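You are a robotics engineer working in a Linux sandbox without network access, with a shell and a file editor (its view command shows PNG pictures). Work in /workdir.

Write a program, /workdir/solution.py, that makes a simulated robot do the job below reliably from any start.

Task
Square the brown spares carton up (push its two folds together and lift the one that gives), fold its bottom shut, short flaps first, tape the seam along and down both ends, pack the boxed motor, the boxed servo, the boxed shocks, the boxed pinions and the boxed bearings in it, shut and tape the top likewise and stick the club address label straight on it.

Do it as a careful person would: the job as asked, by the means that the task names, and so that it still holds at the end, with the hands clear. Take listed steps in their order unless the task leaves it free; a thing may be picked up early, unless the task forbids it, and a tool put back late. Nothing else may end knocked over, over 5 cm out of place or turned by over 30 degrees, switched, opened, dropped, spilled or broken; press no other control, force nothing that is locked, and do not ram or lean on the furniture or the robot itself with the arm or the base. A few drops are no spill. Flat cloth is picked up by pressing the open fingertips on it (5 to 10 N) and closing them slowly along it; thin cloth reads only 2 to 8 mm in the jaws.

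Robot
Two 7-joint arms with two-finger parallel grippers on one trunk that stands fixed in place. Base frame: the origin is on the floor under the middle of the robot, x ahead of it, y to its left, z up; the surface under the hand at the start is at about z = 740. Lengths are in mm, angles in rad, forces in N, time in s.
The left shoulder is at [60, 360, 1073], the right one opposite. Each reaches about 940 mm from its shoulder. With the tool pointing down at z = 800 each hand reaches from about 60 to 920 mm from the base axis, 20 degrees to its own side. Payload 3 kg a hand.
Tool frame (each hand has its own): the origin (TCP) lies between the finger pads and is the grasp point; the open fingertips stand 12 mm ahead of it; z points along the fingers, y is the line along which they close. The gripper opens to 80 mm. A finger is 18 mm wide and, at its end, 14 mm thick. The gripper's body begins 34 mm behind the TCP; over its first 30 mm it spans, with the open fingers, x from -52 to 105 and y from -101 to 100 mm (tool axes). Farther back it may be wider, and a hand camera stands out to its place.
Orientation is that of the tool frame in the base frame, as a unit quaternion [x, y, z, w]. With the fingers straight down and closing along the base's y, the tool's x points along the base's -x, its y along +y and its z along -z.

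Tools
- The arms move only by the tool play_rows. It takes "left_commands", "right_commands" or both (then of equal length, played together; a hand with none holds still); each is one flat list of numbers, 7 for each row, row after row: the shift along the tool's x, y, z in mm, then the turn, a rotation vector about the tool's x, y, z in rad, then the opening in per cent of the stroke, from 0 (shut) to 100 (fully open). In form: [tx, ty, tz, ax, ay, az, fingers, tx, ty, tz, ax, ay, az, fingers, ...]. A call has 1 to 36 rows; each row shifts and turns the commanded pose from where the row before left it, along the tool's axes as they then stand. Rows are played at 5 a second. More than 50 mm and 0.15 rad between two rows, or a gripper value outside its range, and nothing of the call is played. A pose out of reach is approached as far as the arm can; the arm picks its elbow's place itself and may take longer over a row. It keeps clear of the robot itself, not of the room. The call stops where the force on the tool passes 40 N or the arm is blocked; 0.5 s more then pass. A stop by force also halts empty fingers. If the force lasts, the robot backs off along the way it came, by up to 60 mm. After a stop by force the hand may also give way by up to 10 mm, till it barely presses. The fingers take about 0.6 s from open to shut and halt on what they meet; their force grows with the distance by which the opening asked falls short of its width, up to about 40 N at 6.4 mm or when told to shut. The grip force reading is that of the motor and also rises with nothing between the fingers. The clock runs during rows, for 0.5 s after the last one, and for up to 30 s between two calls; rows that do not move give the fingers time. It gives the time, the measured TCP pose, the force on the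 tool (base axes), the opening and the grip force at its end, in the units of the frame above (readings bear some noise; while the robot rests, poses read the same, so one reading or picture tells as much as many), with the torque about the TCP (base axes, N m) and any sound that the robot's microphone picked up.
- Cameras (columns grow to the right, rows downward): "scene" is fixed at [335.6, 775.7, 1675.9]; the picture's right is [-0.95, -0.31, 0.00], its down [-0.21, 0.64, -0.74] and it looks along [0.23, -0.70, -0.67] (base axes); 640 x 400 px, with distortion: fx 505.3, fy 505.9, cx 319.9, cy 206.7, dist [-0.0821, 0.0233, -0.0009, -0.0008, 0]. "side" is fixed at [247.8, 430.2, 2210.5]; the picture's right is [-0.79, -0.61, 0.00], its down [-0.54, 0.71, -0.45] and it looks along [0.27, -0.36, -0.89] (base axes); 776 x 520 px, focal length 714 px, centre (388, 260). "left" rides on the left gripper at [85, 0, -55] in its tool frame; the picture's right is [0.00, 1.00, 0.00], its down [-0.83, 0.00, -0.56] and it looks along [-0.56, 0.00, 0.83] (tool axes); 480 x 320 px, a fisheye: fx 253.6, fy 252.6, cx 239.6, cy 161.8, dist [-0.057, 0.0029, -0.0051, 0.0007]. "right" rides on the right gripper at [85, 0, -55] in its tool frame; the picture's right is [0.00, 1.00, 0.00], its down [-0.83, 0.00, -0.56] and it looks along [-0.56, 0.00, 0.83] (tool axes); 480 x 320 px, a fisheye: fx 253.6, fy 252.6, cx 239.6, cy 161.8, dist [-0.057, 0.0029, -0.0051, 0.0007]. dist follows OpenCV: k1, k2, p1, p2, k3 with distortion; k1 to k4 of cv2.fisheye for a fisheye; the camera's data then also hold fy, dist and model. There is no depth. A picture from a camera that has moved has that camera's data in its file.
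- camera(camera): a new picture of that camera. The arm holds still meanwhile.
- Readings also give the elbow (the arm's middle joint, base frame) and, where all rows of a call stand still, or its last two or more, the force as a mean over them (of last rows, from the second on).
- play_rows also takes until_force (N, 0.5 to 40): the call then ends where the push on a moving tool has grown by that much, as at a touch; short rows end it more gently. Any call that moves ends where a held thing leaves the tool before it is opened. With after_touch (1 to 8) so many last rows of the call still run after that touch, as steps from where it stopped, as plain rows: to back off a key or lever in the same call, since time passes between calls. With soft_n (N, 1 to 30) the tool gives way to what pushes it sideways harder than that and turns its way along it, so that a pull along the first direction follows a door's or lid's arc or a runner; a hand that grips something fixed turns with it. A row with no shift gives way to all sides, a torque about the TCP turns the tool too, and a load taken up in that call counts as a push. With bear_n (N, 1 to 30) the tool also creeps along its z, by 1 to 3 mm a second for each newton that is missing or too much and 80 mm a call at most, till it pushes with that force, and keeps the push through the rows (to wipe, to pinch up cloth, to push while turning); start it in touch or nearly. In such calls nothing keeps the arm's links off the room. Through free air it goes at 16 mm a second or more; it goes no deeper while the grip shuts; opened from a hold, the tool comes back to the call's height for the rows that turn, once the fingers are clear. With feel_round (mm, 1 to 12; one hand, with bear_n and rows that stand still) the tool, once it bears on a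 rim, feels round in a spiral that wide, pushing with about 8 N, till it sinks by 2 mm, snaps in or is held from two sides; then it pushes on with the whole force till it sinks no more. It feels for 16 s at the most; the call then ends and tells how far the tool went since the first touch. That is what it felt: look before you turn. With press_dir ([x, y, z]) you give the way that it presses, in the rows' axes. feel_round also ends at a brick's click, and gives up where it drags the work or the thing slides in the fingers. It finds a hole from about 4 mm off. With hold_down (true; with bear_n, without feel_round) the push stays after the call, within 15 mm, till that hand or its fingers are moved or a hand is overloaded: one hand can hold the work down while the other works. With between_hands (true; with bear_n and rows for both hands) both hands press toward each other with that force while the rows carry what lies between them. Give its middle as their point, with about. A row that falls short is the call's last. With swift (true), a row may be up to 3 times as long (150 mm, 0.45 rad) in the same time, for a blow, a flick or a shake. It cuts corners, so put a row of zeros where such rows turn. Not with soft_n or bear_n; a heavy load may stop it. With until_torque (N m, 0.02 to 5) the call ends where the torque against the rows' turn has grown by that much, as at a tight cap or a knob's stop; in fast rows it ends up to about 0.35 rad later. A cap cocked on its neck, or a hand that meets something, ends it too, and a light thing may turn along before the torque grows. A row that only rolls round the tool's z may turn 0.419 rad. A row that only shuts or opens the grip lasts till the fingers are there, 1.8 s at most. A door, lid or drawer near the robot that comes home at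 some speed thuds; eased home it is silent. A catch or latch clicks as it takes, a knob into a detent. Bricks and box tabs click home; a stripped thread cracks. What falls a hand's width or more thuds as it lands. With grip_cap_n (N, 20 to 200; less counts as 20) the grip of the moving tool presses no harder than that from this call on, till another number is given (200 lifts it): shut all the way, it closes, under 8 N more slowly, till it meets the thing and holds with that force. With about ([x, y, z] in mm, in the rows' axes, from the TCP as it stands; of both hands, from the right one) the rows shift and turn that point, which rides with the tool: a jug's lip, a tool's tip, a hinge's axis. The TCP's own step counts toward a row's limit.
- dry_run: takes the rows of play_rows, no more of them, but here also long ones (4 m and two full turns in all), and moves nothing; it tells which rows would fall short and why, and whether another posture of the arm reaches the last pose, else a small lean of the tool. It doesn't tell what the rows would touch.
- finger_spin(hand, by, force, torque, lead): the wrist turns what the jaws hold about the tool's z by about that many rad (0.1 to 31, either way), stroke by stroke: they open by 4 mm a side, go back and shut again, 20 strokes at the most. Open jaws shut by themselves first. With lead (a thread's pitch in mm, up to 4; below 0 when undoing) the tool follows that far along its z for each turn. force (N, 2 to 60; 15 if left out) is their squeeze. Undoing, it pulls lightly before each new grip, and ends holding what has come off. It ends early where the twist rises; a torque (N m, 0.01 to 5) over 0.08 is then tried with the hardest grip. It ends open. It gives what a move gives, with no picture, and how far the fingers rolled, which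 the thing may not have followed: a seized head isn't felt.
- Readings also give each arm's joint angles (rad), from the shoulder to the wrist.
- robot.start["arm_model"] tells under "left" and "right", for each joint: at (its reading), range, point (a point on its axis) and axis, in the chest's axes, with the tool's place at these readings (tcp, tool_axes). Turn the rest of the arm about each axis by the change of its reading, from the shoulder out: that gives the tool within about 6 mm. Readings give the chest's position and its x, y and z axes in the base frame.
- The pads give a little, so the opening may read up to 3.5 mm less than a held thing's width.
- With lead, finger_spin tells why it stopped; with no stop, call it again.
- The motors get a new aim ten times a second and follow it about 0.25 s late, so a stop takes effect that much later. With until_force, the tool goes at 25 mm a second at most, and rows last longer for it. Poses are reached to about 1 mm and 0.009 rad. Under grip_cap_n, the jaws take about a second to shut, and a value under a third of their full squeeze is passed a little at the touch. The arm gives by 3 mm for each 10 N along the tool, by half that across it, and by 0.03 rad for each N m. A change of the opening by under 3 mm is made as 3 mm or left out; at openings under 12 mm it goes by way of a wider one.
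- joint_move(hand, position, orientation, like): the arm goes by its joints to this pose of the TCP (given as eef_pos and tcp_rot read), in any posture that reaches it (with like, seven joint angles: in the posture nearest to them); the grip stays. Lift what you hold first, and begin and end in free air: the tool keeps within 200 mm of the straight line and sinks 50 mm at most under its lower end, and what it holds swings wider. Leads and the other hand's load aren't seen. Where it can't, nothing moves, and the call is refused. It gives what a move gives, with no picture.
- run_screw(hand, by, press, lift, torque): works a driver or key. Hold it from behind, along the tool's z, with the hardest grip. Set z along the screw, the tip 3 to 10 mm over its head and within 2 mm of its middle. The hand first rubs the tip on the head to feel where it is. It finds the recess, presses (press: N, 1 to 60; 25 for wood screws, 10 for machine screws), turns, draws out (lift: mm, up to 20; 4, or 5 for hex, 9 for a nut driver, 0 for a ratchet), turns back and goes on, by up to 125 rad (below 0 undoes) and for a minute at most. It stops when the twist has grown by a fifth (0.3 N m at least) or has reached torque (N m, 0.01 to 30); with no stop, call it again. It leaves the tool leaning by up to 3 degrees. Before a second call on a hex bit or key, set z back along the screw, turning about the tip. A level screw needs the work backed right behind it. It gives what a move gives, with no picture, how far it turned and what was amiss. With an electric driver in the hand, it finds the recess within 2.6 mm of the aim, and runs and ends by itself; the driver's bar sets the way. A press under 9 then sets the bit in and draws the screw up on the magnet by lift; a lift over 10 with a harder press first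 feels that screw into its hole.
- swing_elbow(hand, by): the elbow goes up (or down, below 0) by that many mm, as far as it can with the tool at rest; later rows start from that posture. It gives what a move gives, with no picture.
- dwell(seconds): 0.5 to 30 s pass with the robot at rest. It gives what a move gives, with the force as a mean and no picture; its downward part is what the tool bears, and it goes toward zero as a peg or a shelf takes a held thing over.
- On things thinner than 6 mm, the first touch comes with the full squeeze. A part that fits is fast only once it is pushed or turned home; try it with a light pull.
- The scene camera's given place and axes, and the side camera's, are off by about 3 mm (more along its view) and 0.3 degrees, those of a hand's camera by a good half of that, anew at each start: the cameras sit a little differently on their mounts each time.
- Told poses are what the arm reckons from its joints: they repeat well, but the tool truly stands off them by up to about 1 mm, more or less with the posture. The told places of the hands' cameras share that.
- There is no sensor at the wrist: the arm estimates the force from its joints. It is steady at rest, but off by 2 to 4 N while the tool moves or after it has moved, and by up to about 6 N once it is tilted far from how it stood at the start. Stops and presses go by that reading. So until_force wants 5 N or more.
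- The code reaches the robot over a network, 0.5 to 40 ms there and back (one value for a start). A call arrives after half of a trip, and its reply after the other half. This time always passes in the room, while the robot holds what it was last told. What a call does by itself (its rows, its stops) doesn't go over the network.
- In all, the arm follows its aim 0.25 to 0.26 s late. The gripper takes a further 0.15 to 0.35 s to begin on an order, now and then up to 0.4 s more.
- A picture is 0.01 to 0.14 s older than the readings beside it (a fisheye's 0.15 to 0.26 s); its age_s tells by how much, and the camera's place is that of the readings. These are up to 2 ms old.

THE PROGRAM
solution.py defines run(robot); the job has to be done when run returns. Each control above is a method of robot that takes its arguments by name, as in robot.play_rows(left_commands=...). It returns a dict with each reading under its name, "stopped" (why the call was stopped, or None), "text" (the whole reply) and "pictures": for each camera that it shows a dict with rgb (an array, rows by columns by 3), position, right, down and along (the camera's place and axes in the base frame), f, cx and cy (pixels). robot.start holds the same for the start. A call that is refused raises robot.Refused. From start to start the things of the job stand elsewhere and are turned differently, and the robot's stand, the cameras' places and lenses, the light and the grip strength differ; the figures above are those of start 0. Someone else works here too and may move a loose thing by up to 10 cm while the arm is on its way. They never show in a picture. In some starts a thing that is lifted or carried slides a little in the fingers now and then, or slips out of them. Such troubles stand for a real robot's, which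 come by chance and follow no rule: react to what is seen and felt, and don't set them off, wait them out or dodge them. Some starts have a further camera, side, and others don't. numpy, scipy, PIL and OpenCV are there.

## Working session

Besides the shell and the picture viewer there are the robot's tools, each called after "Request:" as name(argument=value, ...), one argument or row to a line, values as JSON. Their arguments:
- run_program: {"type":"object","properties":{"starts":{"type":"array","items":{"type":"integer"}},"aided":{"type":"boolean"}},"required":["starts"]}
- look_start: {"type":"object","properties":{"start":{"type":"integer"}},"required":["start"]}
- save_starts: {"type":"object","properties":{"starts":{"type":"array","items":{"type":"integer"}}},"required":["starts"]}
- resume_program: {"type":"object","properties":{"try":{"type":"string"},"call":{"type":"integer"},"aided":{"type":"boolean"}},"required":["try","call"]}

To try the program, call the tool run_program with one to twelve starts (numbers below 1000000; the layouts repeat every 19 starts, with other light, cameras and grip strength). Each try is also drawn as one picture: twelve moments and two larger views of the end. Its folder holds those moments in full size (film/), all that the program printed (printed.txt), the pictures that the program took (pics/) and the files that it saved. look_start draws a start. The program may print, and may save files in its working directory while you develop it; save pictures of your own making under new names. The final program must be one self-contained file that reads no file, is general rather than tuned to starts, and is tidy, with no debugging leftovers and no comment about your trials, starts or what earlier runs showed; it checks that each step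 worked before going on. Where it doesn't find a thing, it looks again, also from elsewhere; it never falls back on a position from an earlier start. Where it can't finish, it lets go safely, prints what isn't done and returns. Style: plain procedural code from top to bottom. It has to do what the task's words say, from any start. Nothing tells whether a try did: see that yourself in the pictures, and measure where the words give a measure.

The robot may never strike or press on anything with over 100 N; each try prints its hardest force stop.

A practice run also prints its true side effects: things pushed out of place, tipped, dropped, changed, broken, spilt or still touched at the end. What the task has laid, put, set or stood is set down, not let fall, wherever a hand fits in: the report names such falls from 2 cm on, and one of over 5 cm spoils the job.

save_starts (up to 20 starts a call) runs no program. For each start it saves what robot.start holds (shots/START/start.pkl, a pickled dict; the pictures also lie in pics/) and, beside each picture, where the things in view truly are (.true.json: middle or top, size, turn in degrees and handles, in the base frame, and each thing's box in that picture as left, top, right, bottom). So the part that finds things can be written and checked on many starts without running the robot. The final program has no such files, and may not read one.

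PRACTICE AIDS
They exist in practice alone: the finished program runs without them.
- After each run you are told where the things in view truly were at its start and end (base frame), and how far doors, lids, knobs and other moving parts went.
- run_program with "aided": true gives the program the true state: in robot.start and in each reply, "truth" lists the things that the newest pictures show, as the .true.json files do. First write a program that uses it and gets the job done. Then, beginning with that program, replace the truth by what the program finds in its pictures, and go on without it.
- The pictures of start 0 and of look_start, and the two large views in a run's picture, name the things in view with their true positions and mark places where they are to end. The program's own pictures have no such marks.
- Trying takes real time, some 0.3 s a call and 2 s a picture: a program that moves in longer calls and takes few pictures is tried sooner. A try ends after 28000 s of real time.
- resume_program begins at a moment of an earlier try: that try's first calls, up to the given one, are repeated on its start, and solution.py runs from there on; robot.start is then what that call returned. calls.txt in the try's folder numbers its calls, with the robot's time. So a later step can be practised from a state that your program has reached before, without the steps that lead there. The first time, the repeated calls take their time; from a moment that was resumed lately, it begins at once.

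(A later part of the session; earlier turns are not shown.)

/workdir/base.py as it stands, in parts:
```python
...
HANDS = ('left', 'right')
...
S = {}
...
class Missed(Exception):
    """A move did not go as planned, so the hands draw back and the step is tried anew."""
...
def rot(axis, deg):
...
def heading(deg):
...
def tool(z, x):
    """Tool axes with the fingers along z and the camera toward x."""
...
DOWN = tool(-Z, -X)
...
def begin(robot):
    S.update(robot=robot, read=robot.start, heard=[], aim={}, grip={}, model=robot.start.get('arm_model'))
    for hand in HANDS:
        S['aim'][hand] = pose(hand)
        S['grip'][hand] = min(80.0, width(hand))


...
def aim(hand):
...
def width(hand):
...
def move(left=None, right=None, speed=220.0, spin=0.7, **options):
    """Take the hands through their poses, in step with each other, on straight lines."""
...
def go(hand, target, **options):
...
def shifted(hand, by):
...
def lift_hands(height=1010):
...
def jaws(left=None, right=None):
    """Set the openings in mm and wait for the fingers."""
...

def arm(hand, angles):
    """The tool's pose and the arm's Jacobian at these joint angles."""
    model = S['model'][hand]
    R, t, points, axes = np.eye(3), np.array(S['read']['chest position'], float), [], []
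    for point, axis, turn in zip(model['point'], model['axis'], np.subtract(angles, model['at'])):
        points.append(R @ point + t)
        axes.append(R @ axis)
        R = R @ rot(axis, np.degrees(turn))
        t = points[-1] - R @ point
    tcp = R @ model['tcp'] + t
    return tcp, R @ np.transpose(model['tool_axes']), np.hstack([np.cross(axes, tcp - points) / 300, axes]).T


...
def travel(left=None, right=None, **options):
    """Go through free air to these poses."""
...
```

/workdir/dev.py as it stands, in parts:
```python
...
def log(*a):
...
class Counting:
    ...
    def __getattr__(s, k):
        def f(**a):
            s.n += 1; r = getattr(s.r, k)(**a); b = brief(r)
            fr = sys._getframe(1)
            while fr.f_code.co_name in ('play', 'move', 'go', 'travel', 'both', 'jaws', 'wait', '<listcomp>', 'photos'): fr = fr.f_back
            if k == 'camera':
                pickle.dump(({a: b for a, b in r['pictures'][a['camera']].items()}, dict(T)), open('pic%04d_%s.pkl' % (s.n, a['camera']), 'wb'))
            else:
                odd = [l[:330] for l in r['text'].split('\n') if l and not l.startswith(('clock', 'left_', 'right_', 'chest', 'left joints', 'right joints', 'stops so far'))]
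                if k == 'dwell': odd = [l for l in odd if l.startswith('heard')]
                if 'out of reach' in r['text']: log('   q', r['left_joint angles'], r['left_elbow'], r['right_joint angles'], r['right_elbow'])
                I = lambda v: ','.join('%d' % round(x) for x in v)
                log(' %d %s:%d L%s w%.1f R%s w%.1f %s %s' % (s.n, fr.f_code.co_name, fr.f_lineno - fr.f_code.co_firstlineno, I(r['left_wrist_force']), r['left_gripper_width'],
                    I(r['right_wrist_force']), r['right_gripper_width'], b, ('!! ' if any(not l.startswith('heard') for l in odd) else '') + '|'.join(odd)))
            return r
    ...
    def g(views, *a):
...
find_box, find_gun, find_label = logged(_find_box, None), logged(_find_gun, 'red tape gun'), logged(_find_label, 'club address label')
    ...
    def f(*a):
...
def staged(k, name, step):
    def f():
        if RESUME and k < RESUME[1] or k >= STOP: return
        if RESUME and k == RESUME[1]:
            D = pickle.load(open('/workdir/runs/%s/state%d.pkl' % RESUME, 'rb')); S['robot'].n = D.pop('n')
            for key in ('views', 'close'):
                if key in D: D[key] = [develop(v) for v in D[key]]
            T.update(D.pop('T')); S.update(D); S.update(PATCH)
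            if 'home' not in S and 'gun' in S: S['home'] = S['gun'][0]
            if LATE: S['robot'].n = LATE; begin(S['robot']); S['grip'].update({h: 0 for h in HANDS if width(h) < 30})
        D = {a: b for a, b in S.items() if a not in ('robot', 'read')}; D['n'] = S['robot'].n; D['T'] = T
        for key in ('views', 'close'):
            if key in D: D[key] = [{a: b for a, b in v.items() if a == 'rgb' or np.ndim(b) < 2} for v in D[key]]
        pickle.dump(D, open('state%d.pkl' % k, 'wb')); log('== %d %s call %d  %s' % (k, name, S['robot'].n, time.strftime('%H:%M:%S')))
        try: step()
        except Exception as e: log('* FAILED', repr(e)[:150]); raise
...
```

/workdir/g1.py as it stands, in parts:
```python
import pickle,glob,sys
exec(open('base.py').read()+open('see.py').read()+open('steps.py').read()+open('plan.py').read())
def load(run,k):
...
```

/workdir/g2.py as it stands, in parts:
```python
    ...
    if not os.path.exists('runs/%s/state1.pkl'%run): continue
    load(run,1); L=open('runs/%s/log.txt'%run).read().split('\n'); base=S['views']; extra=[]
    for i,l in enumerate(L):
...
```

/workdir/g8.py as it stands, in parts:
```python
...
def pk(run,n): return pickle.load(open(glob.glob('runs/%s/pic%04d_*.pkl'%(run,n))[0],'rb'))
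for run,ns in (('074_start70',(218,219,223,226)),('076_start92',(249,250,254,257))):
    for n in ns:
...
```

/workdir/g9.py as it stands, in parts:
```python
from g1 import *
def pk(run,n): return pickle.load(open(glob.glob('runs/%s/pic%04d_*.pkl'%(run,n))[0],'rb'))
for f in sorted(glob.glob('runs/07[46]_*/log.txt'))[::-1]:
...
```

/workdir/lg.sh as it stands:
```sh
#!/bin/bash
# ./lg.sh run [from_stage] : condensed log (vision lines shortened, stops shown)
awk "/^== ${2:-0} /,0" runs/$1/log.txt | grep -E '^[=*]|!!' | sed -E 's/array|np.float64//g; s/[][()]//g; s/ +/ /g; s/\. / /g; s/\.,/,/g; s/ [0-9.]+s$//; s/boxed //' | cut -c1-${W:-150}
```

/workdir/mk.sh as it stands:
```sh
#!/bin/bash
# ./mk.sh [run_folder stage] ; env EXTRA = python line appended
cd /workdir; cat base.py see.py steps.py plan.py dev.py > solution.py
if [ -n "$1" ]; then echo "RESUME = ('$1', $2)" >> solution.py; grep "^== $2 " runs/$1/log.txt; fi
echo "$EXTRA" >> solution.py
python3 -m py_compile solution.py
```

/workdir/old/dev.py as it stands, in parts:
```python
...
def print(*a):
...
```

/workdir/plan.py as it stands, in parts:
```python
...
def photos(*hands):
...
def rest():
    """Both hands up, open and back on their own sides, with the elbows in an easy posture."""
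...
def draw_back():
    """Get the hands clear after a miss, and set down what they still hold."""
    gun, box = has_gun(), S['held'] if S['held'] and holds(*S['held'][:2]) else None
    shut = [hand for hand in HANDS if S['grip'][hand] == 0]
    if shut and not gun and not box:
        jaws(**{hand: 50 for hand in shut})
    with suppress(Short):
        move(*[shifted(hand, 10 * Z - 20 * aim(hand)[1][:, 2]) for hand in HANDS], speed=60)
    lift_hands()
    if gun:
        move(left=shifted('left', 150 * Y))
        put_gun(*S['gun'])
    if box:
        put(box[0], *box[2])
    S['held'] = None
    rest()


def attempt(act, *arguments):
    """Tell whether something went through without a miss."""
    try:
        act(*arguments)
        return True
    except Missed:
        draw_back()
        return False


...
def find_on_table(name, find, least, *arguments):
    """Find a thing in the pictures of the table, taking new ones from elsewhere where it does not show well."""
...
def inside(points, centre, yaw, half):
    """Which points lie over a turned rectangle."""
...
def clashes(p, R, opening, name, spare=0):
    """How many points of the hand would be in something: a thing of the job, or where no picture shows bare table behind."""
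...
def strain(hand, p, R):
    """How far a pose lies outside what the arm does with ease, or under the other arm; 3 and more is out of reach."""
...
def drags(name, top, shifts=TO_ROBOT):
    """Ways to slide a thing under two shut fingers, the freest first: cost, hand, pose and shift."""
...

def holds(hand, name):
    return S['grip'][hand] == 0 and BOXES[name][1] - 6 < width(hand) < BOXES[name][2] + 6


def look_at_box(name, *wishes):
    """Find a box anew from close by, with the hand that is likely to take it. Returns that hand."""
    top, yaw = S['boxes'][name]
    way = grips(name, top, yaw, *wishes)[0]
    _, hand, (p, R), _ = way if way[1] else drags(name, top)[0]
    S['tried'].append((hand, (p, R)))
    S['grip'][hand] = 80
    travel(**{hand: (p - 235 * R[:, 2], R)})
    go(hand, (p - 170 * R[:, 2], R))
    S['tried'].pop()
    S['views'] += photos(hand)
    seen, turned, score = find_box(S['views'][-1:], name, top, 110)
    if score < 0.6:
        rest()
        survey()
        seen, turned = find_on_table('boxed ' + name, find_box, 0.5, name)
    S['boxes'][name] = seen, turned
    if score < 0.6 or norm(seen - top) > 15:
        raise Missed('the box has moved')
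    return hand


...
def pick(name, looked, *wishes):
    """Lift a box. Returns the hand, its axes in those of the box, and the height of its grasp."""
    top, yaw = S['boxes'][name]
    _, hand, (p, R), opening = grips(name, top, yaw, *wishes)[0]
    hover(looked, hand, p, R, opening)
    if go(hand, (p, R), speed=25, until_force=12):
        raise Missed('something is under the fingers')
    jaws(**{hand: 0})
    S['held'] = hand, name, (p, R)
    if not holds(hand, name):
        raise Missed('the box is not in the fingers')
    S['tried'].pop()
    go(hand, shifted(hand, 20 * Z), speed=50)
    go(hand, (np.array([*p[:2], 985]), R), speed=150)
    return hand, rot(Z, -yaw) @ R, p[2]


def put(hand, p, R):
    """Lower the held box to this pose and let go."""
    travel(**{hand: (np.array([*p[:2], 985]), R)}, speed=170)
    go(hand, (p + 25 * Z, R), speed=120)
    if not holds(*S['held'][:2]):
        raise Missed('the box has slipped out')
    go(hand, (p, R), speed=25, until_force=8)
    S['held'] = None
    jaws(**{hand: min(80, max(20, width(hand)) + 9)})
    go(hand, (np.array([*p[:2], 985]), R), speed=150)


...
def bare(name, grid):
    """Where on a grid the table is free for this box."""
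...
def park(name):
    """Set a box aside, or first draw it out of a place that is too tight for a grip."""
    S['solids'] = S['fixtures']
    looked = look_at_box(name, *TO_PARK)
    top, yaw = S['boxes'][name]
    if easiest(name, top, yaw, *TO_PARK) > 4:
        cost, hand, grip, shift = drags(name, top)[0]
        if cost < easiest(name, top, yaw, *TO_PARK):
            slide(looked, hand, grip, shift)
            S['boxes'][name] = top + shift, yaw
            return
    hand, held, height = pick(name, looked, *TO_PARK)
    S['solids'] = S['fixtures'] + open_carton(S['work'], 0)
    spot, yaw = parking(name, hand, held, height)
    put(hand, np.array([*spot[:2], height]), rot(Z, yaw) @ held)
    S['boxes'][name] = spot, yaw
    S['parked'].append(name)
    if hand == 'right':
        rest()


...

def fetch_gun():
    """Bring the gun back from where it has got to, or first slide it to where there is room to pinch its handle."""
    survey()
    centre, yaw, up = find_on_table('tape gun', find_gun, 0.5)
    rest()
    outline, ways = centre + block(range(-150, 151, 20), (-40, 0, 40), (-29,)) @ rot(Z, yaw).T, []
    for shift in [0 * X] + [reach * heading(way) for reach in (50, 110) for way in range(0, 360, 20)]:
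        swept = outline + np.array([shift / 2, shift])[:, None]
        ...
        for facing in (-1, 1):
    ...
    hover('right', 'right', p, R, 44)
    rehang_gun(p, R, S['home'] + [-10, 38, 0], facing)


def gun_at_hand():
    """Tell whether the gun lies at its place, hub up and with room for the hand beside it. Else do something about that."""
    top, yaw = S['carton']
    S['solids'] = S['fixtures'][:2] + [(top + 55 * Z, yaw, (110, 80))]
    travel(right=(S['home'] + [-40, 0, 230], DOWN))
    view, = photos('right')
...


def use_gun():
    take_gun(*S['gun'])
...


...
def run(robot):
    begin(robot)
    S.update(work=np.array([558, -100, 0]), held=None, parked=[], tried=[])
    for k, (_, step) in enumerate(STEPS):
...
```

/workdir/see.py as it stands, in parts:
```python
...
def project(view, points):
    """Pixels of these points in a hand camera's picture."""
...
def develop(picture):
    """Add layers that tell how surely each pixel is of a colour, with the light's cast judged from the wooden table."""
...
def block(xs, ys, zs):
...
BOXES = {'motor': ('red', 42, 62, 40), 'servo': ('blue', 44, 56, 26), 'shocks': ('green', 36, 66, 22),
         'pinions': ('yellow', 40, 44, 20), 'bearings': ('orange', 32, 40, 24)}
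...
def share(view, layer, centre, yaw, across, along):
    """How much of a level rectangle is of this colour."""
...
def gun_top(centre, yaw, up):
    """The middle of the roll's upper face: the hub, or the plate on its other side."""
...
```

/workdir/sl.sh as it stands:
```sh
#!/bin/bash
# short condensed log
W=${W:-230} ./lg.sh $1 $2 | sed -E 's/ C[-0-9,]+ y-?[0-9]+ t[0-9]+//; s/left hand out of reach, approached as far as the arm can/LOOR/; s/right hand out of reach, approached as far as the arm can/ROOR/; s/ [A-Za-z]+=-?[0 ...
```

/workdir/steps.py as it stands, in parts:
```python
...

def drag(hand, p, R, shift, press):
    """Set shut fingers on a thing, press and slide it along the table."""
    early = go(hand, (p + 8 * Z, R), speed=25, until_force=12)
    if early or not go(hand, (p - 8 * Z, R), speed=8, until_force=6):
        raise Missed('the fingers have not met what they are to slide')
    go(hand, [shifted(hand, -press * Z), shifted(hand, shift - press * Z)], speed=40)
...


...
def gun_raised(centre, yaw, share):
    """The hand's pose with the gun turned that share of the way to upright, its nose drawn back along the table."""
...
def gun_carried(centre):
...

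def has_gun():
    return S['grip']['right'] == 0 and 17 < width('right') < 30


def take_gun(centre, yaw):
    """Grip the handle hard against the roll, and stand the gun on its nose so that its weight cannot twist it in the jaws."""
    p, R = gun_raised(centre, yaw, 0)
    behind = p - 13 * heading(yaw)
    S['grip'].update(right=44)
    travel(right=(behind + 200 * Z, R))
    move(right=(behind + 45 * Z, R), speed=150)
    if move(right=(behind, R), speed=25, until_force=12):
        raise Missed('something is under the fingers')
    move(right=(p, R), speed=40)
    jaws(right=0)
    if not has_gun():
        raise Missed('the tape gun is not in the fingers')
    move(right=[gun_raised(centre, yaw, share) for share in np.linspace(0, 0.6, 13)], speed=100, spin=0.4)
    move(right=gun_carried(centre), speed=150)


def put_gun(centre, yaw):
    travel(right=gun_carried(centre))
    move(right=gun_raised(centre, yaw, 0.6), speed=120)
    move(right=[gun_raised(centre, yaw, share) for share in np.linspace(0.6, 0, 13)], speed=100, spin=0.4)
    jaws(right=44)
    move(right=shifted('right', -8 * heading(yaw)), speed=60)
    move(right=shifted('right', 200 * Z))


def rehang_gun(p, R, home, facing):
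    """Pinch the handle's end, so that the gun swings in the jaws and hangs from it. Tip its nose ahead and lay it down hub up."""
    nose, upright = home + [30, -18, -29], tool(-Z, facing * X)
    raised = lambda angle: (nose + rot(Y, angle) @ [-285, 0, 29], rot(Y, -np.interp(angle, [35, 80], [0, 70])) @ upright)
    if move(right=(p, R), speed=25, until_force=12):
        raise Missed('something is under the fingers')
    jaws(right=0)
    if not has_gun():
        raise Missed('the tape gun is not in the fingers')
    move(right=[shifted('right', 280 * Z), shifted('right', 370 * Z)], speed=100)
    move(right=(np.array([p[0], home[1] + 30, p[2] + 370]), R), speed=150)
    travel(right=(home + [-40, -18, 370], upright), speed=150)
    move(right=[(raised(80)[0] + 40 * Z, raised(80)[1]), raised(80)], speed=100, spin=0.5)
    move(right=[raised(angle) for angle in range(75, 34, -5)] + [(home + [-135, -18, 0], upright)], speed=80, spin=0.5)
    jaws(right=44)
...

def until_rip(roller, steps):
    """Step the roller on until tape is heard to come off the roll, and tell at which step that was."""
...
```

```bash
cd /workdir; ./sl.sh 081_start84 6 | grep -v 'tape share' | head -60
```

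```text
== 6 tape the bottom call 184 05:42:42
* red tape gun 674 -399 10 0.92 1, err 0, -1, 0
* DROP take_gun:14 0.9 609 -331 1053.
* MISSED use_gun emulated drop
* carton 548 -82 912 0.5 17.4 912, 46, 88, 2 err -1, -2, 0, 0.5
* red tape gun 712 -200 -150 0.69 1, err 4, 1, 0
* red tape gun 711 -200 -151 0.89 1, err 3, 1, -1
* hover slide right 691 -230 816 tilt 36 cam -111 clash 2
 220 drag:3 L1,1,1 w79.9 R-1,2,0 w0.0 !! stopped in row 8 right hand: touch
* carton 547 -82 912 0.0 19.56 912, 46, 88, 2 err -1, -2, 0, 0.0
* red tape gun 627 -270 -151 0.87 1, err 3, 1, 0
* red tape gun 627 -271 -151 0.88 1, err 3, -0, 0
* hover fetch_gun right 736 -190 769 tilt 0 cam -151 clash 1
 245 rehang_gun:4 L0,0,1 w79.9 R-2,2,0 w44.0 !! the right forearm leant on something, up to 4 N
 250 rehang_gun:12 L-1,2,0 w79.9 R-1,1,-3 w21.9 !! stopped in row 15 right hand: the arm was blocked; the commanded pose is now th
* MISSED fetch_gun stopped in row 15 right hand: the arm was blocked; the commanded pose is now the measured one
 253 put_gun:1 L0,0,0 w79.9 R2,-2,-4 w21.9 !! ROOR: row 8 row 8: joint 2, 7 at its end 1 is at the shoulder; short by 4.0 
* FAILED Short'out of reach'
```

```bash
cd /workdir && sed -n '/hover fetch_gun/,$p' runs/081_start84/log.txt | sed -E 's/ [A-Za-z]+=-?[0-9]+//g' | cut -c1-250 | head -24
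```

```text
* hover fetch_gun right [ 736. -190.  769.] tilt 0 cam -151 clash 1
 243 hover:7 L0,0,2 w79.9 R-2,0,-1 w44.0 C[547,-152,861] y0 t90 
 244 hover:8 L0,1,1 w79.9 R-2,0,2 w44.0 C[547,-152,861] y0 t90 
 245 rehang_gun:4 L0,0,1 w79.9 R-2,2,0 w44.0 C[547,-152,861] y0 t90 !! the right forearm leant on something, up to 4 N
 246 rehang_gun:6 L0,0,1 w79.9 R-2,2,0 w21.9 C[547,-152,861] y0 t90 
 247 rehang_gun:9 L-1,0,0 w79.9 R-2,0,-4 w21.9 C[546,-151,861] y0 t90 
 248 rehang_gun:10 L0,0,1 w79.9 R-3,2,-5 w21.9 C[546,-151,861] y0 t90 
 249 rehang_gun:11 L0,2,1 w79.9 R-2,2,-4 w21.9 C[546,-151,861] y0 t90 
 250 rehang_gun:12 L-1,2,0 w79.9 R-1,1,-3 w21.9 C[546,-151,861] y0 t90 !! stopped in row 15 (right hand): the arm was blocked; the commanded pose is now the measured one
* MISSED fetch_gun stopped in row 15 (right hand): the arm was blocked; the commanded pose is now the measured one
 251 draw_back:7 L0,1,0 w79.9 R0,2,-1 w21.9 C[546,-151,861] y0 t90 
 252 draw_back:10 L0,-2,0 w79.9 R1,2,-1 w21.9 C[546,-151,861] y0 t90 
   q [0.374, -0.442, -0.349, 2.395, -0.157, 1.175, -0.668] [10.0, 410.0, 1391.9] [-1.656, 1.707, 1.518, 2.389, -1.051, 0.244, -3.644] [115.0, -678.1, 1025.9]
 253 put_gun:1 L0,0,0 w79.9 R2,-2,-4 w21.9 C[546,-151,861] y0 t90 !! right hand out of reach, approached as far as the arm can: row 8 (row 8: joint 2, 7 at its end (1 is at the shoulder); short by 4.0 mm and 0.14 rad)
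* FAILED Short('out of reach')
 254 draw_back:7 L1,1,-1 w79.9 R1,-3,-2 w21.9 C[546,-151,861] y0 t90 
 255 draw_back:10 L-1,0,1 w79.9 R0,-2,-2 w21.9 C[546,-151,861] y0 t90 
 256 put_gun:1 L0,1,1 w79.9 R-2,-5,-6 w21.9 C[521,-136,861] y1 t90 
 257 put_gun:1 L0,2,1 w79.9 R-2,-7,-5 w21.9 C[521,-136,861] y1 t90 
 258 put_gun:2 L1,2,2 w79.9 R-1,-5,3 w24.0 C[407,-90,861] y-14 t90 
 259 put_gun:3 L0,1,0 w79.9 R-3,2,7 w21.9 C[316,-60,861] y-34 t90 
 260 put_gun:4 L-1,0,0 w79.9 R-3,0,1 w44.0 C[316,-60,861] y-34 t90 
 261 put_gun:5 L0,1,0 w79.9 R0,1,-1 w44.0 C[316,-60,861] y-34 t90 
 262 put_gun:6 L2,0,0 w79.9 R-3,1,1 w44.0 C[316,-60,861] y-34 t90 
```

```bash
cd /workdir && python3 - <<'EOF'
s=open('base.py').read()
s=s.replace('''def arm(hand, angles):''','''def holding():
    return S['held'] and S['held'][1] < width(S['held'][0]) < S['held'][2]


def grasp(hand, least, most, put_back):
    """Shut the fingers on a thing whose width lies in this range, and note how to set it down after a miss."""
    jaws(**{hand: 0})
    S['held'] = hand, least, most, put_back
    if not holding():
        raise Missed('the fingers hold nothing')


def let_go(hand, opening):
    S['held'] = None
    jaws(**{hand: opening})


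def arm(hand, angles):''')
s=s.replace("heard=[], aim={}, grip={}, model","heard=[], held=None, aim={}, grip={}, model")
open('base.py','w').write(s)

s=open('steps.py').read()
a=s.index('def has_gun'); b=s.index('def until_rip')
s=s[:a]+'''def take_gun(centre, yaw):
    """Grip the handle hard against the roll, and stand the gun on its nose so that its weight cannot twist it in the jaws."""
    p, R = gun_raised(centre, yaw, 0)
    behind = p - 13 * heading(yaw)
    S['grip'].update(right=44)
    travel(right=(behind + 200 * Z, R))
    move(right=(behind + 45 * Z, R), speed=150)
    if move(right=(behind, R), speed=25, until_force=12):
        raise Missed('something is under the fingers')
    move(right=(p, R), speed=40)
    grasp('right', 17, 30, lambda: put_gun(centre, yaw))
    move(right=[gun_raised(centre, yaw, share) for share in np.linspace(0, 0.6, 13)], speed=100, spin=0.4)
    move(right=gun_carried(centre), speed=150)


def put_gun(centre, yaw):
    if aim('left')[0][1] < S['work'][1] + 150:
        move(left=shifted('left', 150 * Y))
    travel(right=gun_carried(centre))
    move(right=gun_raised(centre, yaw, 0.6), speed=120)
    move(right=[gun_raised(centre, yaw, share) for share in np.linspace(0.6, 0, 13)], speed=100, spin=0.4)
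    let_go('right', 44)
    move(right=shifted('right', -8 * heading(yaw)), speed=60)
    move(right=shifted('right', 200 * Z))


def hang_gun(centre, facing):
    """Lift the gun by its handle's end, so that it swings in the jaws and hangs. Tip its nose ahead and lay it down hub up."""
    (p, R), nose, upright = aim('right'), centre + [30, -18, -29], tool(-Z, facing * X)
    raised = lambda angle: (nose + rot(Y, angle) @ [-285, 0, 29], rot(Y, -np.interp(angle, [35, 80], [0, 52])) @ upright)
    move(right=[(np.array([p[0], y, 1140]), R) for y in (p[1], nose[1])], speed=110)
    travel(right=(nose + [-70, 0, 400], upright), speed=150)
    S['read'] = S['robot'].swing_elbow(hand='right', by=300)
    move(right=[(raised(80)[0] + 40 * Z, raised(80)[1]), raised(80)], speed=100, spin=0.5)
    move(right=[raised(angle) for angle in range(75, 34, -5)] + [(centre + [-135, -18, 0], upright)], speed=80, spin=0.5)
    let_go('right', 44)
    move(right=shifted('right', 200 * Z))


'''+s[b:]
open('steps.py','w').write(s)

s=open('plan.py').read()
a=s.index("    gun, box = has_gun()"); b=s.index('def attempt')
s=s[:a]+'''    shut = [hand for hand in HANDS if S['grip'][hand] == 0]
    if shut and not holding():
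        S['held'] = None
        jaws(**{hand: 50 for hand in shut})
    with suppress(Short):
        move(*[shifted(hand, 10 * Z - 20 * aim(hand)[1][:, 2]) for hand in HANDS], speed=60)
    lift_hands()
    if holding():
        S['held'][3]()
    rest()


'''+s[b:]
a=s.index("def holds("); b=s.index('def look_at_box')
s=s[:a]+s[b:]
s=s.replace('''    if go(hand, (p, R), speed=25, until_force=12):
        raise Missed('something is under the fingers')
    jaws(**{hand: 0})
    S['held'] = hand, name, (p, R)
    if not holds(hand, name):
        raise Missed('the box is not in the fingers')
''','''    reach_down(hand, p, R)
    grasp(hand, BOXES[name][1] - 6, BOXES[name][2] + 6, lambda: put(hand, p, R))
''')
s=s.replace('''    if not holds(*S['held'][:2]):
''','''    if not holding():
''')
s=s.replace('''    S['held'] = None
    jaws(**{hand: min(80, max(20, width(hand)) + 9)})
''','''    let_go(hand, min(80, max(20, width(hand)) + 9))
''')
s=s.replace('''    rehang_gun(p, R, S['home'] + [-10, 38, 0], facing)
''','''    reach_down('right', p, R)
    bring_home = lambda: hang_gun(S['home'] + [-10, 38, 0], facing)
    grasp('right', 17, 30, bring_home)
    bring_home()
''')
s=s.replace("[(top + 55 * Z, yaw, (110, 80))]","[(top + 30 * X + 55 * Z, yaw, (140, 80))]")
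s=s.replace("held=None, parked","parked")
open('plan.py','w').write(s)
s=open('steps.py').read()
s=s.replace('''    if move(right=(behind, R), speed=25, until_force=12):
        raise Missed('something is under the fingers')
''','''    reach_down('right', behind, R)
''')
s=s.replace('''def drag(hand''','''def reach_down(hand, p, R):
    if go(hand, (p, R), speed=25, until_force=12):
        raise Missed('something is under the fingers')


def drag(hand''')
s=s.replace('''    early = go(hand, (p + 8 * Z, R), speed=25, until_force=12)
    if early or not go(hand, (p - 8 * Z, R), speed=8, until_force=6):
''','''    reach_down(hand, p + 8 * Z, R)
    if not go(hand, (p - 8 * Z, R), speed=8, until_force=6):
''')
open('steps.py','w').write(s)
s=open('dev.py').read()
s=s.replace("if a not in ('robot', 'read')}","if a not in ('robot', 'read', 'held')}").replace("'jaws', 'wait'","'jaws', 'grasp', 'let_go', 'reach_down', 'wait'")
open('dev.py','w').write(s)
EOF
grep -n 'has_gun\|holds(' *.py | grep -v '^solution\|^old\|^g[0-9]' | head; python3 - <<'EOF'
import re
s=open('/workdir/steps.py').read()
for fn,key in (('take_gun','gun_carried(centre), speed'),('put_gun','travel(right'),('tape','travel(right')):
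    L=s[s.index('def %s('%fn):].split('\n'); print(fn,[i for i,l in enumerate(L[:40]) if key in l][:1])
EOF
```

```text
take_gun [11]
put_gun [3]
tape [8]
```

```bash
cd /workdir && python3 - <<'EOF'
s=open('plan.py').read()
s=s.replace('''    shut = [hand for hand in HANDS if S['grip'][hand] == 0]
    if shut and not holding():
        S['held'] = None
        jaws(**{hand: 50 for hand in shut})
''','''    if not holding():
        S['held'] = None
        jaws(*[S['grip'][hand] or 50 for hand in HANDS])
''')
open('plan.py','w').write(s)
EOF
EXTRA="STOP=7; DROPS+=[('take_gun:11',0.9),('tape:8',0.5),('tape:8',1.0),('put_gun:3',0.3)]" ./mk.sh 076_start84 6
```

```text
== 6 tape the bottom call 184  04:26:07
```

Request:
resume_program(
  try="076_start84",
  call=184,
  aided=false,
)

```text
start 84: the program ran to its end; ended at 1036 s after 349 calls; force stops 0; side effects: none; picture: runs/082_start84/film.png
truly, at the start (base frame, mm): brown spares carton middle [549.0, -82.0, 742.0], turned -92.0 degrees; boxed motor middle [483.0, 188.0, 760.0], turned 128.0 degrees; brown spares carton inside top [504.0, -81.0, 813.0], turned -92.0 degrees; boxed servo middle [605.0, 142.0, 753.0], turned -39.0 degrees; boxed shocks middle [710.0, 103.0, 751.0], turned 34.0 degrees; boxed pinions middle [419.0, 65.0, 750.0], turned -47.0 degrees; boxed bearings middle [762.0, -72.0, 752.0], turned -163.0 degrees; club address label middle [848.0, 153.0, 815.0], turned -89.0 degrees; brown spares carton back top flap middle [630.0, -225.0, 751.0], turned to 0.0 degrees (shut 90.0, open 0.0); red finned motor clamp middle [732.0, 257.0, 757.0], turned -90.0 degrees; brown spares carton back wall middle [544.0, -222.0, 751.0], turned to 178.0 degrees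 (shut 90.0, open 0.0); brown spares carton right wall middle [543.0, -253.0, 744.0], turned to 2.0 degrees (shut 90.0, open 0.0); blue battery strap middle [598.0, 255.0, 747.0], turned 0.0 degrees; silver buggy motor middle [712.0, 321.0, 758.0], turned 0.0 degrees; long stick pack middle [578.0, 319.0, 752.0], turned 0.0 degrees; red tape gun middle [674.0, -398.0, 769.0], turned 10.0 degrees
truly, at the end (base frame, mm): brown spares carton middle [543.0, -155.0, 861.0], turned 1.0 degrees; boxed motor middle [439.0, 229.0, 760.0], turned 135.0 degrees; brown spares carton inside top [542.0, -83.0, 906.0], turned 1.0 degrees; boxed servo middle [455.0, 347.0, 753.0], turned -179.0 degrees; boxed shocks middle [448.0, 457.0, 751.0], turned 0.0 degrees; boxed pinions middle [374.0, 126.0, 750.0], turned -90.0 degrees; boxed bearings middle [359.0, -273.0, 752.0], turned 0.0 degrees; club address label middle [848.0, 153.0, 815.0], turned -89.0 degrees; brown spares carton front bottom flap middle [543.0, -127.0, 934.0], turned to 51.4 degrees (shut 90.0, open 0.0); brown spares carton back bottom flap middle [544.0, -39.0, 934.0], turned to 51.8 degrees (shut 90.0, open 0.0); brown spares carton back wall middle [543.0, -11.0, 861.0], turned to 91.3 degrees (shut 90.0, open 0.0); brown spares carton left bottom flap middle [477.0, -85.0, 910.0], turned to 87.8 degrees (shut 90.0, open 0.0); brown spares carton right bottom flap middle [609.0, -81.0, 910.0], turned to 87.8 degrees (shut 90.0, open 0.0); brown spares carton left wall middle [441.0, -84.0, 861.0], turned to 88.7 degrees (shut 90.0, open 0.0); long stick pack middle [578.0, 319.0, 752.0], turned 0.0 degrees; blue battery strap middle [598.0, 255.0, 747.0], turned 0.0 degrees
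truly, parts that move: brown spares carton back top flap turns from 90 (shut) to 0 (open) degrees: 0 at the start, 0 to 1.5 on the way, 0.8 at the end; brown spares carton back wall turns from 90 (shut) to 0 (open) degrees: 178 at the start, 91 to 178 on the way, 91.3 at the end; brown spares carton right wall turns from 90 (shut) to 0 (open) degrees: 2 at the start, 2 to 88.9 on the way, 88.7 at the end; brown spares carton front bottom flap turns from 90 (shut) to 0 (open) degrees: 47.7 at the start, 47.7 to 90.2 on the way, 51.4 at the end; brown spares carton back bottom flap turns from 90 (shut) to 0 (open) degrees: 47.7 at the start, 47.7 to 90.3 on the way, 51.8 at the end; brown spares carton left bottom flap turns from 90 (shut) to 0 (open) degrees: 87.4 at the start, 87.4 to 90 on the way, 87.8 at the end; rear left buggy wheel turns from 0 (shut) to 360 (open) degrees: -0 at the start, -0 to -0 on the way, -0 at the end; brown spares carton front top flap turns from 90 (shut) to 0 (open) degrees: 0.2 at the start, 0.2 to 0.9 on the way, 0.8 at the end
Stopped: the tape does not hold. Not done: tape the bottom, turn the carton over, open the top flaps, pack the boxes, fold the top, tape the top, stick the label on.
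```

```bash
cd /workdir; ./sl.sh 082_start84 6 | grep -v 'tape share\|drag:.*touch' | cut -c1-100 | head -60
```

```text
== 6 tape the bottom call 184 05:47:20
* red tape gun 674 -399 10 0.92 1, err 0, -1, 0
* DROP take_gun:11 0.9 609 -331 1053.
* MISSED use_gun emulated drop
* carton 548 -82 912 0.0 18.37 912, 46, 88, 2 err -1, -2, 0, 0.0
* red tape gun 651 -218 -148 0.8 1, err -23, 180, 22
* red tape gun 650 -220 -148 0.9 1, err -24, 178, 22
* hover slide right 628 -245 813 tilt 36 cam 108 clash 3
* carton 547 -82 912 0.0 19.88 912, 46, 88, 2 err -1, -2, 0, 0.0
* red tape gun 668 -324 -145 0.87 1, err -6, 74, 25
* red tape gun 668 -325 -146 0.87 1, err -6, 73, 24
* hover slide right 649 -353 817 tilt 36 cam 87 clash 32
* carton 548 -83 912 0.0 19.21 912, 51, 88, 2 err 0, -3, 0, 0.0
* red tape gun 630 -356 -146 0.91 1, err -44, 42, 24
* red tape gun 631 -356 -147 0.86 1, err -43, 42, 23
* hover fetch_gun right 734 -267 769 tilt 0 cam -147 clash 1
 276 hang_gun:6 L0,2,0 w79.9 R-1,2,-5 w21.9 !! ROOR: row 1
* carton 548 -82 912 0.5 21.09 912, 51, 88, 2 err 0, -2, 0, 0.5
* red tape gun 674 -362 0 0.87 1, err -0, 36, -10
* DROP tape:8 0.5 686 -188 1111.
* MISSED use_gun emulated drop
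* carton 543 -85 912 1.5 25.11 912, 51, 88, 2 err -5, -5, 0, 1.5
* red tape gun 785 -353 130 0.77 -1, err 111, 45, 30
* red tape gun 791 -356 131 0.68 -1, err 117, 42, 31
* hover fetch_gun right 865 -470 769 tilt 0 cam -49 clash 7
 328 hover:7 L-1,1,0 w79.7 R-2,1,2 w44.0 !! ROOR: row 11 row 11: the arm is stretched; short by 20.0
* MISSED fetch_gun out of reach
 330 draw_back:6 L0,1,-1 w79.7 R-2,2,1 w44.0 !! ROOR: row 2 row 2: the arm is stretched; short by 10
* carton 542 -85 912 1.0 24.56 912, 51, 88, 2 err -6, -5, 0, 1.0
* red tape gun 782 -353 132 0.77 -1, err 108, 45, 32
* red tape gun 789 -355 131 0.64 -1, err 115, 43, 31
* hover slide right 767 -329 814 tilt 36 cam 155 clash 35
* carton 542 -85 912 1.0 25.22 912, 51, 88, 2 err -6, -5, 0, 1.0
* red tape gun 749 -325 130 0.78 -1, err 75, 73, 30
* red tape gun 754 -326 131 0.7 -1, err 80, 72, 31
* hover slide right 729 -282 813 tilt 14 cam -121 clash 32
* carton 543 -85 912 1.0 25.24 912, 51, 88, 2 err -5, -5, 0, 1.0
* red tape gun 770 -369 131 0.74 -1, err 96, 29, 31
* red tape gun 787 -382 131 0.67 -1, err 113, 16, 31
* hover fetch_gun right 862 -496 769 tilt 0 cam -49 clash 5
 403 hover:7 L0,1,1 w79.7 R-2,2,1 w43.7 !! ROOR: row 11 row 11: the arm is stretched; short by 22.0 
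* MISSED fetch_gun out of reach
 405 draw_back:6 L2,1,0 w79.7 R0,2,0 w43.7 !! ROOR: row 2 row 2: the arm is stretched; short by 10.0
* carton 544 -85 912 1.0 25.69 912, 51, 88, 2 err -5, -5, 0, 1.0
* red tape gun 769 -370 132 0.75 -1, err 95, 28, 32
* red tape gun 791 -387 131 0.66 -1, err 117, 11, 31
* hover fetch_gun right 866 -501 769 tilt 0 cam 131 clash 5
 425 hover:7 L1,2,0 w79.7 R0,-1,-1 w43.7 !! ROOR: row 12 row 12: the arm is stretched; short by 25.0
* MISSED fetch_gun out of reach
 427 draw_back:6 L2,2,0 w79.7 R-1,0,0 w43.7 !! ROOR: row 3 row 3: the arm is stretched; short by 11.
* carton 542 -85 912 1.0 25.2 912, 51, 88, 2 err -6, -5, 0, 1.0
* red tape gun 770 -369 131 0.74 -1, err 96, 29, 31
* red tape gun 793 -387 130 0.63 -1, err 119, 11, 30
* hover fetch_gun right 866 -502 769 tilt 0 cam -50 clash 4
 447 hover:7 L1,1,1 w79.7 R-1,1,0 w43.7 !! ROOR: row 11 row 11: the arm is stretched; short by 25.0 
* MISSED fetch_gun out of reach
 449 draw_back:6 L-1,1,0 w79.7 R-1,0,0 w43.7 !! ROOR: row 2 row 2: the arm is stretched; short by 11
* carton 542 -85 912 1.0 25.97 912, 51, 88, 2 err -7, -5, 0, 1.0
* red tape gun 771 -369 131 0.75 -1, err 97, 29, 31
* red tape gun 782 -377 131 0.68 -1, err 108, 21, 31
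```

```bash
cd /workdir && python3 - <<'EOF'
s=open('plan.py').read()
a=s.index('def fetch_gun'); b=s.index('def use_gun')
s=s[:a]+'''def overlook_gun(centre, yaw, up):
    """Count the gun as bare table in the pictures, since the hand passes over it."""
    for view in S['views']:
        for part in (block((-158, -20), (-32, -4), (-15, 15)), block((-24, 100), (-50, 66), (-29, 29)), block((90, 160), (-68, -10), (-29, 29))):
            cv2.fillConvexPoly(view['table'], cv2.convexHull(np.int32(project(view, centre + part * [1, up, 1] @ rot(Z, yaw).T))), 1)


def fetch_gun(close_view):
    """Bring the gun back from where it has got to, or first slide it to where there is room to pinch its handle."""
    survey().append(close_view)
    centre, yaw, up = find_on_table('tape gun', find_gun, 0.5)
    overlook_gun(centre, yaw, up)
    rest()
    outline, ways = centre + block(range(-150, 151, 30), (-35, 35), (-29,)) @ rot(Z, yaw).T, []
    for shift in [0 * X] + [reach * heading(way) for reach in (50, 110) for way in range(0, 360, 20)]:
        swept = outline + np.array([shift / 2, shift])[:, None]
        blocked = (~bare('gun', swept) | inside(swept, *S['carton'], (104, 74))).sum() + 4 if shift.any() else 0
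        for facing in (-1, 1):
            p, R = centre + shift + rot(Z, yaw) @ [-135, -18 * up, 0], tool(-Z, facing * up * heading(yaw))
            ways.append((clashes(p, R, 44, 'gun') + 5 * strain('right', p, R) + blocked, shift, p, R, facing))
    _, shift, p, R, facing = min(ways, key=lambda way: way[0])
    if shift.any():
        return slide('right', *drags('gun', gun_top(centre, yaw, up), [shift])[0][1:])
    hover('right', 'right', p, R, 44)
    reach_down('right', p, R)
    bring_home = lambda: hang_gun(S['home'] + [-10, 38, 0], facing)
    grasp('right', 17, 30, bring_home)
    bring_home()


def gun_at_hand():
    """Tell whether the gun lies at its place, hub up and with room for the hand beside it. Else do something about that."""
    top, yaw = S['carton']
    S['solids'] = S['fixtures'][:2] + [(top + 30 * X + 55 * Z, yaw, (140, 80))]
    travel(right=(S['home'] + [-40, 0, 230], DOWN))
    view, = photos('right')
    centre, turn, score, up = find_gun([view])
    if score < 0.5 or up < 0 or abs(turn) > 30 or norm(centre - S['home']) > 90:
        attempt(fetch_gun, view)
    elif share(view, 'vivid', centre + rot(Z, turn) @ [-28, -112, 53], turn, 84, 44) > 0.03:
        overlook_gun(centre, turn, up)
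        attempt(slide, 'right', *drags('gun', gun_top(centre, turn, up), [38 * heading(turn + 90)])[0][1:])
    else:
        S['gun'] = centre, turn
        return True
    return False


'''+s[b:]
open('plan.py','w').write(s)
EOF
cat > g10.py <<'EOF'
from g1 import *
import re
def pk(run,n): return develop(pickle.load(open(glob.glob('runs/%s/pic%04d_*.pkl'%(run,n))[0],'rb'))[0])
class Done(Exception): pass
ims=[]
def show(kind,p,R,op,shift=None):
    print('  ',kind,np.round(p),'tilt',round(np.degrees(np.arccos(-R[2,2]))),'cam',round(np.degrees(np.arctan2(R[1,0],R[0,0]))),'clash',clashes(p,R,op,'gun'),'strain %.1f'%strain('right',p,R),None if shift is None else np.round(shift))
    v=S['views'][1]; im=v['rgb'].copy()
    for q,col in ((p,(255,0,255)),)+(((p+shift,(0,255,0)),) if shift is not None else ()):
        cv2.polylines(im,[np.int32(project(v,q+block((-27,27),(-106,106),(-30,))[[0,1,3,2]]@R.T))],True,col,1)
    ims.append(im[:,60:420]); raise Done
def rest(): pass
def slide(l,hand,g,shift): show('slide',*g,0,shift)
def hover(l,h,p,R,o): show('pinch',p,R,o)
def survey(shift=0): return S['views']
for run,base in (('082_start84','076_start84'),('080_start70','074_start70'),('078_start92','076_start92')):
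    L=open('runs/%s/log.txt'%run).read().split('\n'); ns=sorted(int(f.split('pic')[1][:4]) for f in glob.glob('runs/%s/pic*.pkl'%run))
    calls=[int(l.split()[0]) for l in L if ' gun_at_hand:5' in l and 'gun_at_hand' in l]
    for n in calls[:9]:
        k=ns.index(n+1)
        if k+4>=len(ns) or ns[k+1]-ns[k]>5: continue
        load(base,6); S['views']=[pk(run,m) for m in ns[k+1:k+5]]; top,yaw=S['carton']
        S['solids'] = S['fixtures'][:2] + [(top + 30 * X + 55 * Z, yaw, (140, 80))]
        v=pk(run,n+1); g=find_gun(S['views']+[v]); print(run,n,np.round(g[0]),round(g[1]),g[3],end='')
        try: fetch_gun(v)
        except Done: pass
while len(ims)%4: ims.append(ims[0]*0)
cv2.imwrite('v/a.png',np.vstack([np.hstack(ims[i:i+4]) for i in range(0,len(ims),4)])[...,::-1])
EOF
python3 g10.py
```

```text
082_start84 206 [ 650. -220.  769.] -148 1Traceback (most recent call last):
  File "/workdir/g10.py", line 25, in <module>
    try: fetch_gun(v)
         ~~~~~~~~~^^^
  File "<string>", line 1297, in fetch_gun
  File "<string>", line 936, in survey
  File "<string>", line 234, in travel
  File "<string>", line 223, in route
KeyError: 'read'
```

View /workdir/v/a.png

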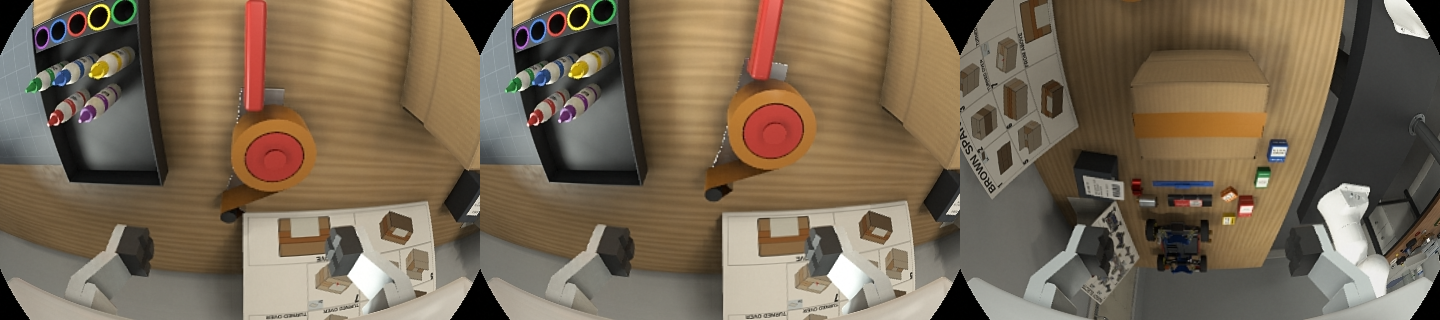

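```bash
cd /workdir && sed -i 's/^for run,base in/import g1; g1.rest,g1.slide,g1.hover,g1.survey=rest,slide,hover,survey\nfor run,base in/' g10.py && python3 g10.py
```

```text
082_start84 206 [ 650. -220.  769.] -148 1   slide [ 623. -247.  810.] tilt 0 cam -120 clash 0 strain 0.0 [  19. -108.    0.]
082_start84 232 [ 668. -324.  769.] -145 1   slide [ 642. -353.  810.] tilt 0 cam 90 clash 0 strain 0.0 [-25. -43.   0.]
082_start84 258 [ 630. -356.  769.] -146 1   slide [ 603. -385.  810.] tilt 0 cam 90 clash 0 strain 0.0 [-47. -17.   0.]
082_start84 316 [ 785. -353.  769.] 130 -1   slide [ 767. -319.  810.] tilt 0 cam -120 clash 3 strain 0.0 [-84.  71.   0.]
082_start84 338 [ 782. -353.  769.] 132 -1   slide [ 762. -327.  813.] tilt 26 cam 152 clash 0 strain 0.0 [-38.  32.   0.]
082_start84 365 [ 749. -325.  769.] 130 -1   pinch [ 822. -440.  769.] tilt 0 cam 130 clash 3 strain 0.0 None
082_start84 391 [ 770. -369.  769.] 131 -1   slide [ 751. -343.  812.] tilt 14 cam -44 clash 1 strain 0.0 [-55.  95.   0.]
080_start70 222 [ 832. -122.  769.] 103 -1   slide [834. -90. 817.] tilt 36 cam 12 clash 3 strain 0.0 [-84.  71.   0.]
080_start70 248 [ 772. -228.  769.] 105 -1   pinch [ 789. -363.  769.] tilt 0 cam 105 clash 0 strain 0.0 None
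080_start70 274 [ 735. -283.  769.] 107 -1   slide [ 732. -244.  810.] tilt 0 cam 0 clash 0 strain 0.0 [25. 43.  0.]
078_start92 253 [ 547. -238.  769.] -161 1   slide [ 514. -259.  810.] tilt 0 cam 105 clash 0 strain 0.0 [-55. -95.   0.]
078_start92 279 [ 631. -322.  769.] -161 1   pinch [ 753. -260.  769.] tilt 0 cam -161 clash 0 strain 0.0 None
```

View /workdir/v/a.png

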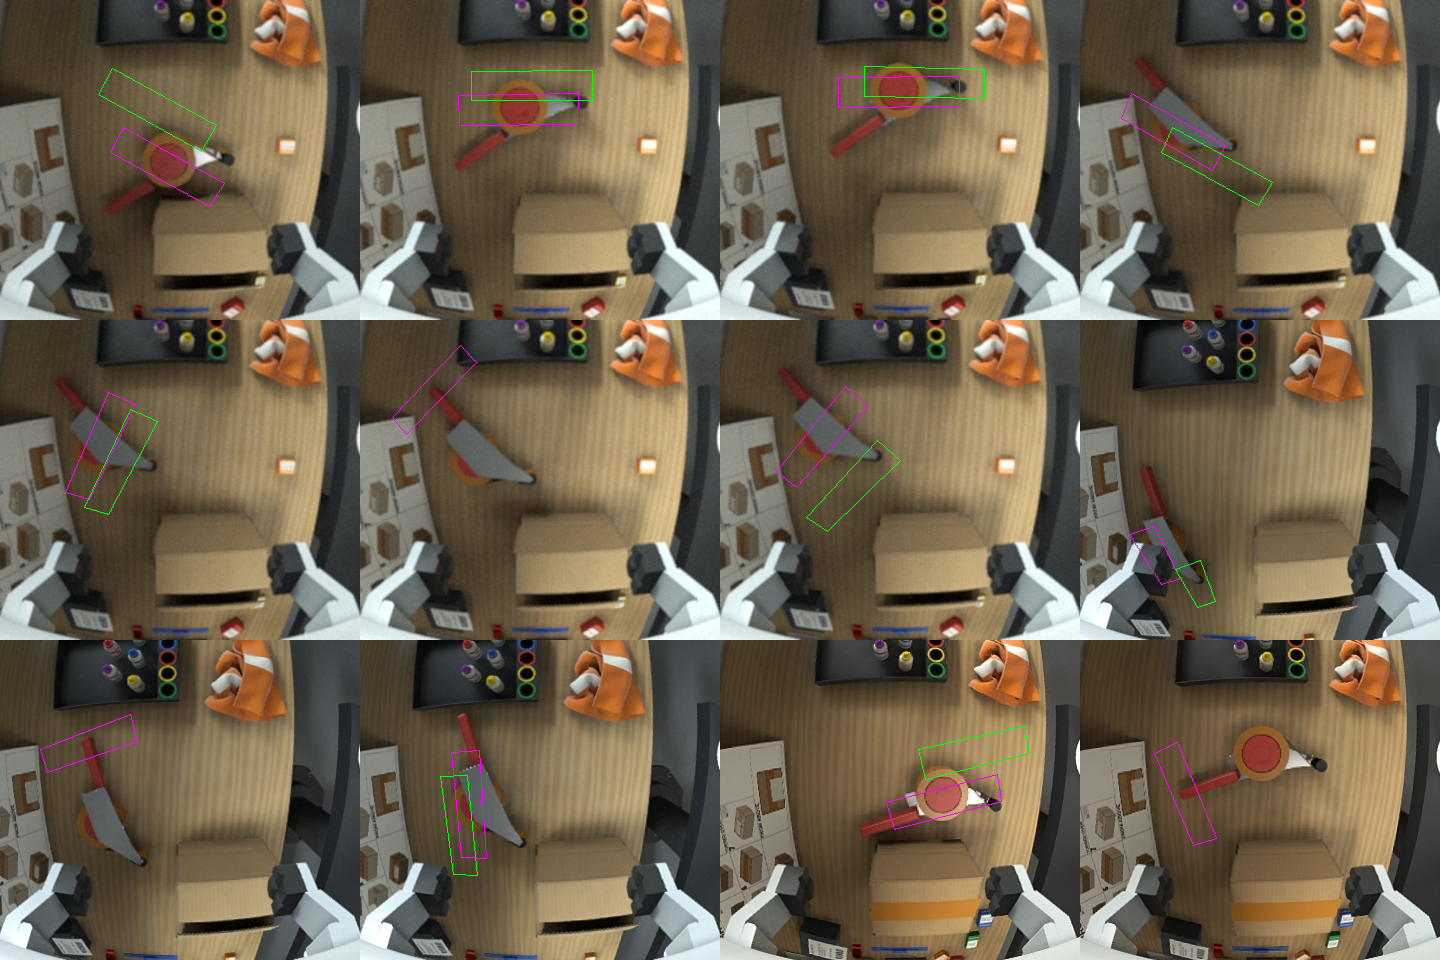

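```bash
cd /workdir && EXTRA="STOP=7; DROPS+=[('tape:8',0.5),('tape:8',1.0),('put_gun:3',0.3)]" ./mk.sh 076_start84 6
```

```text
== 6 tape the bottom call 184  04:26:07
```

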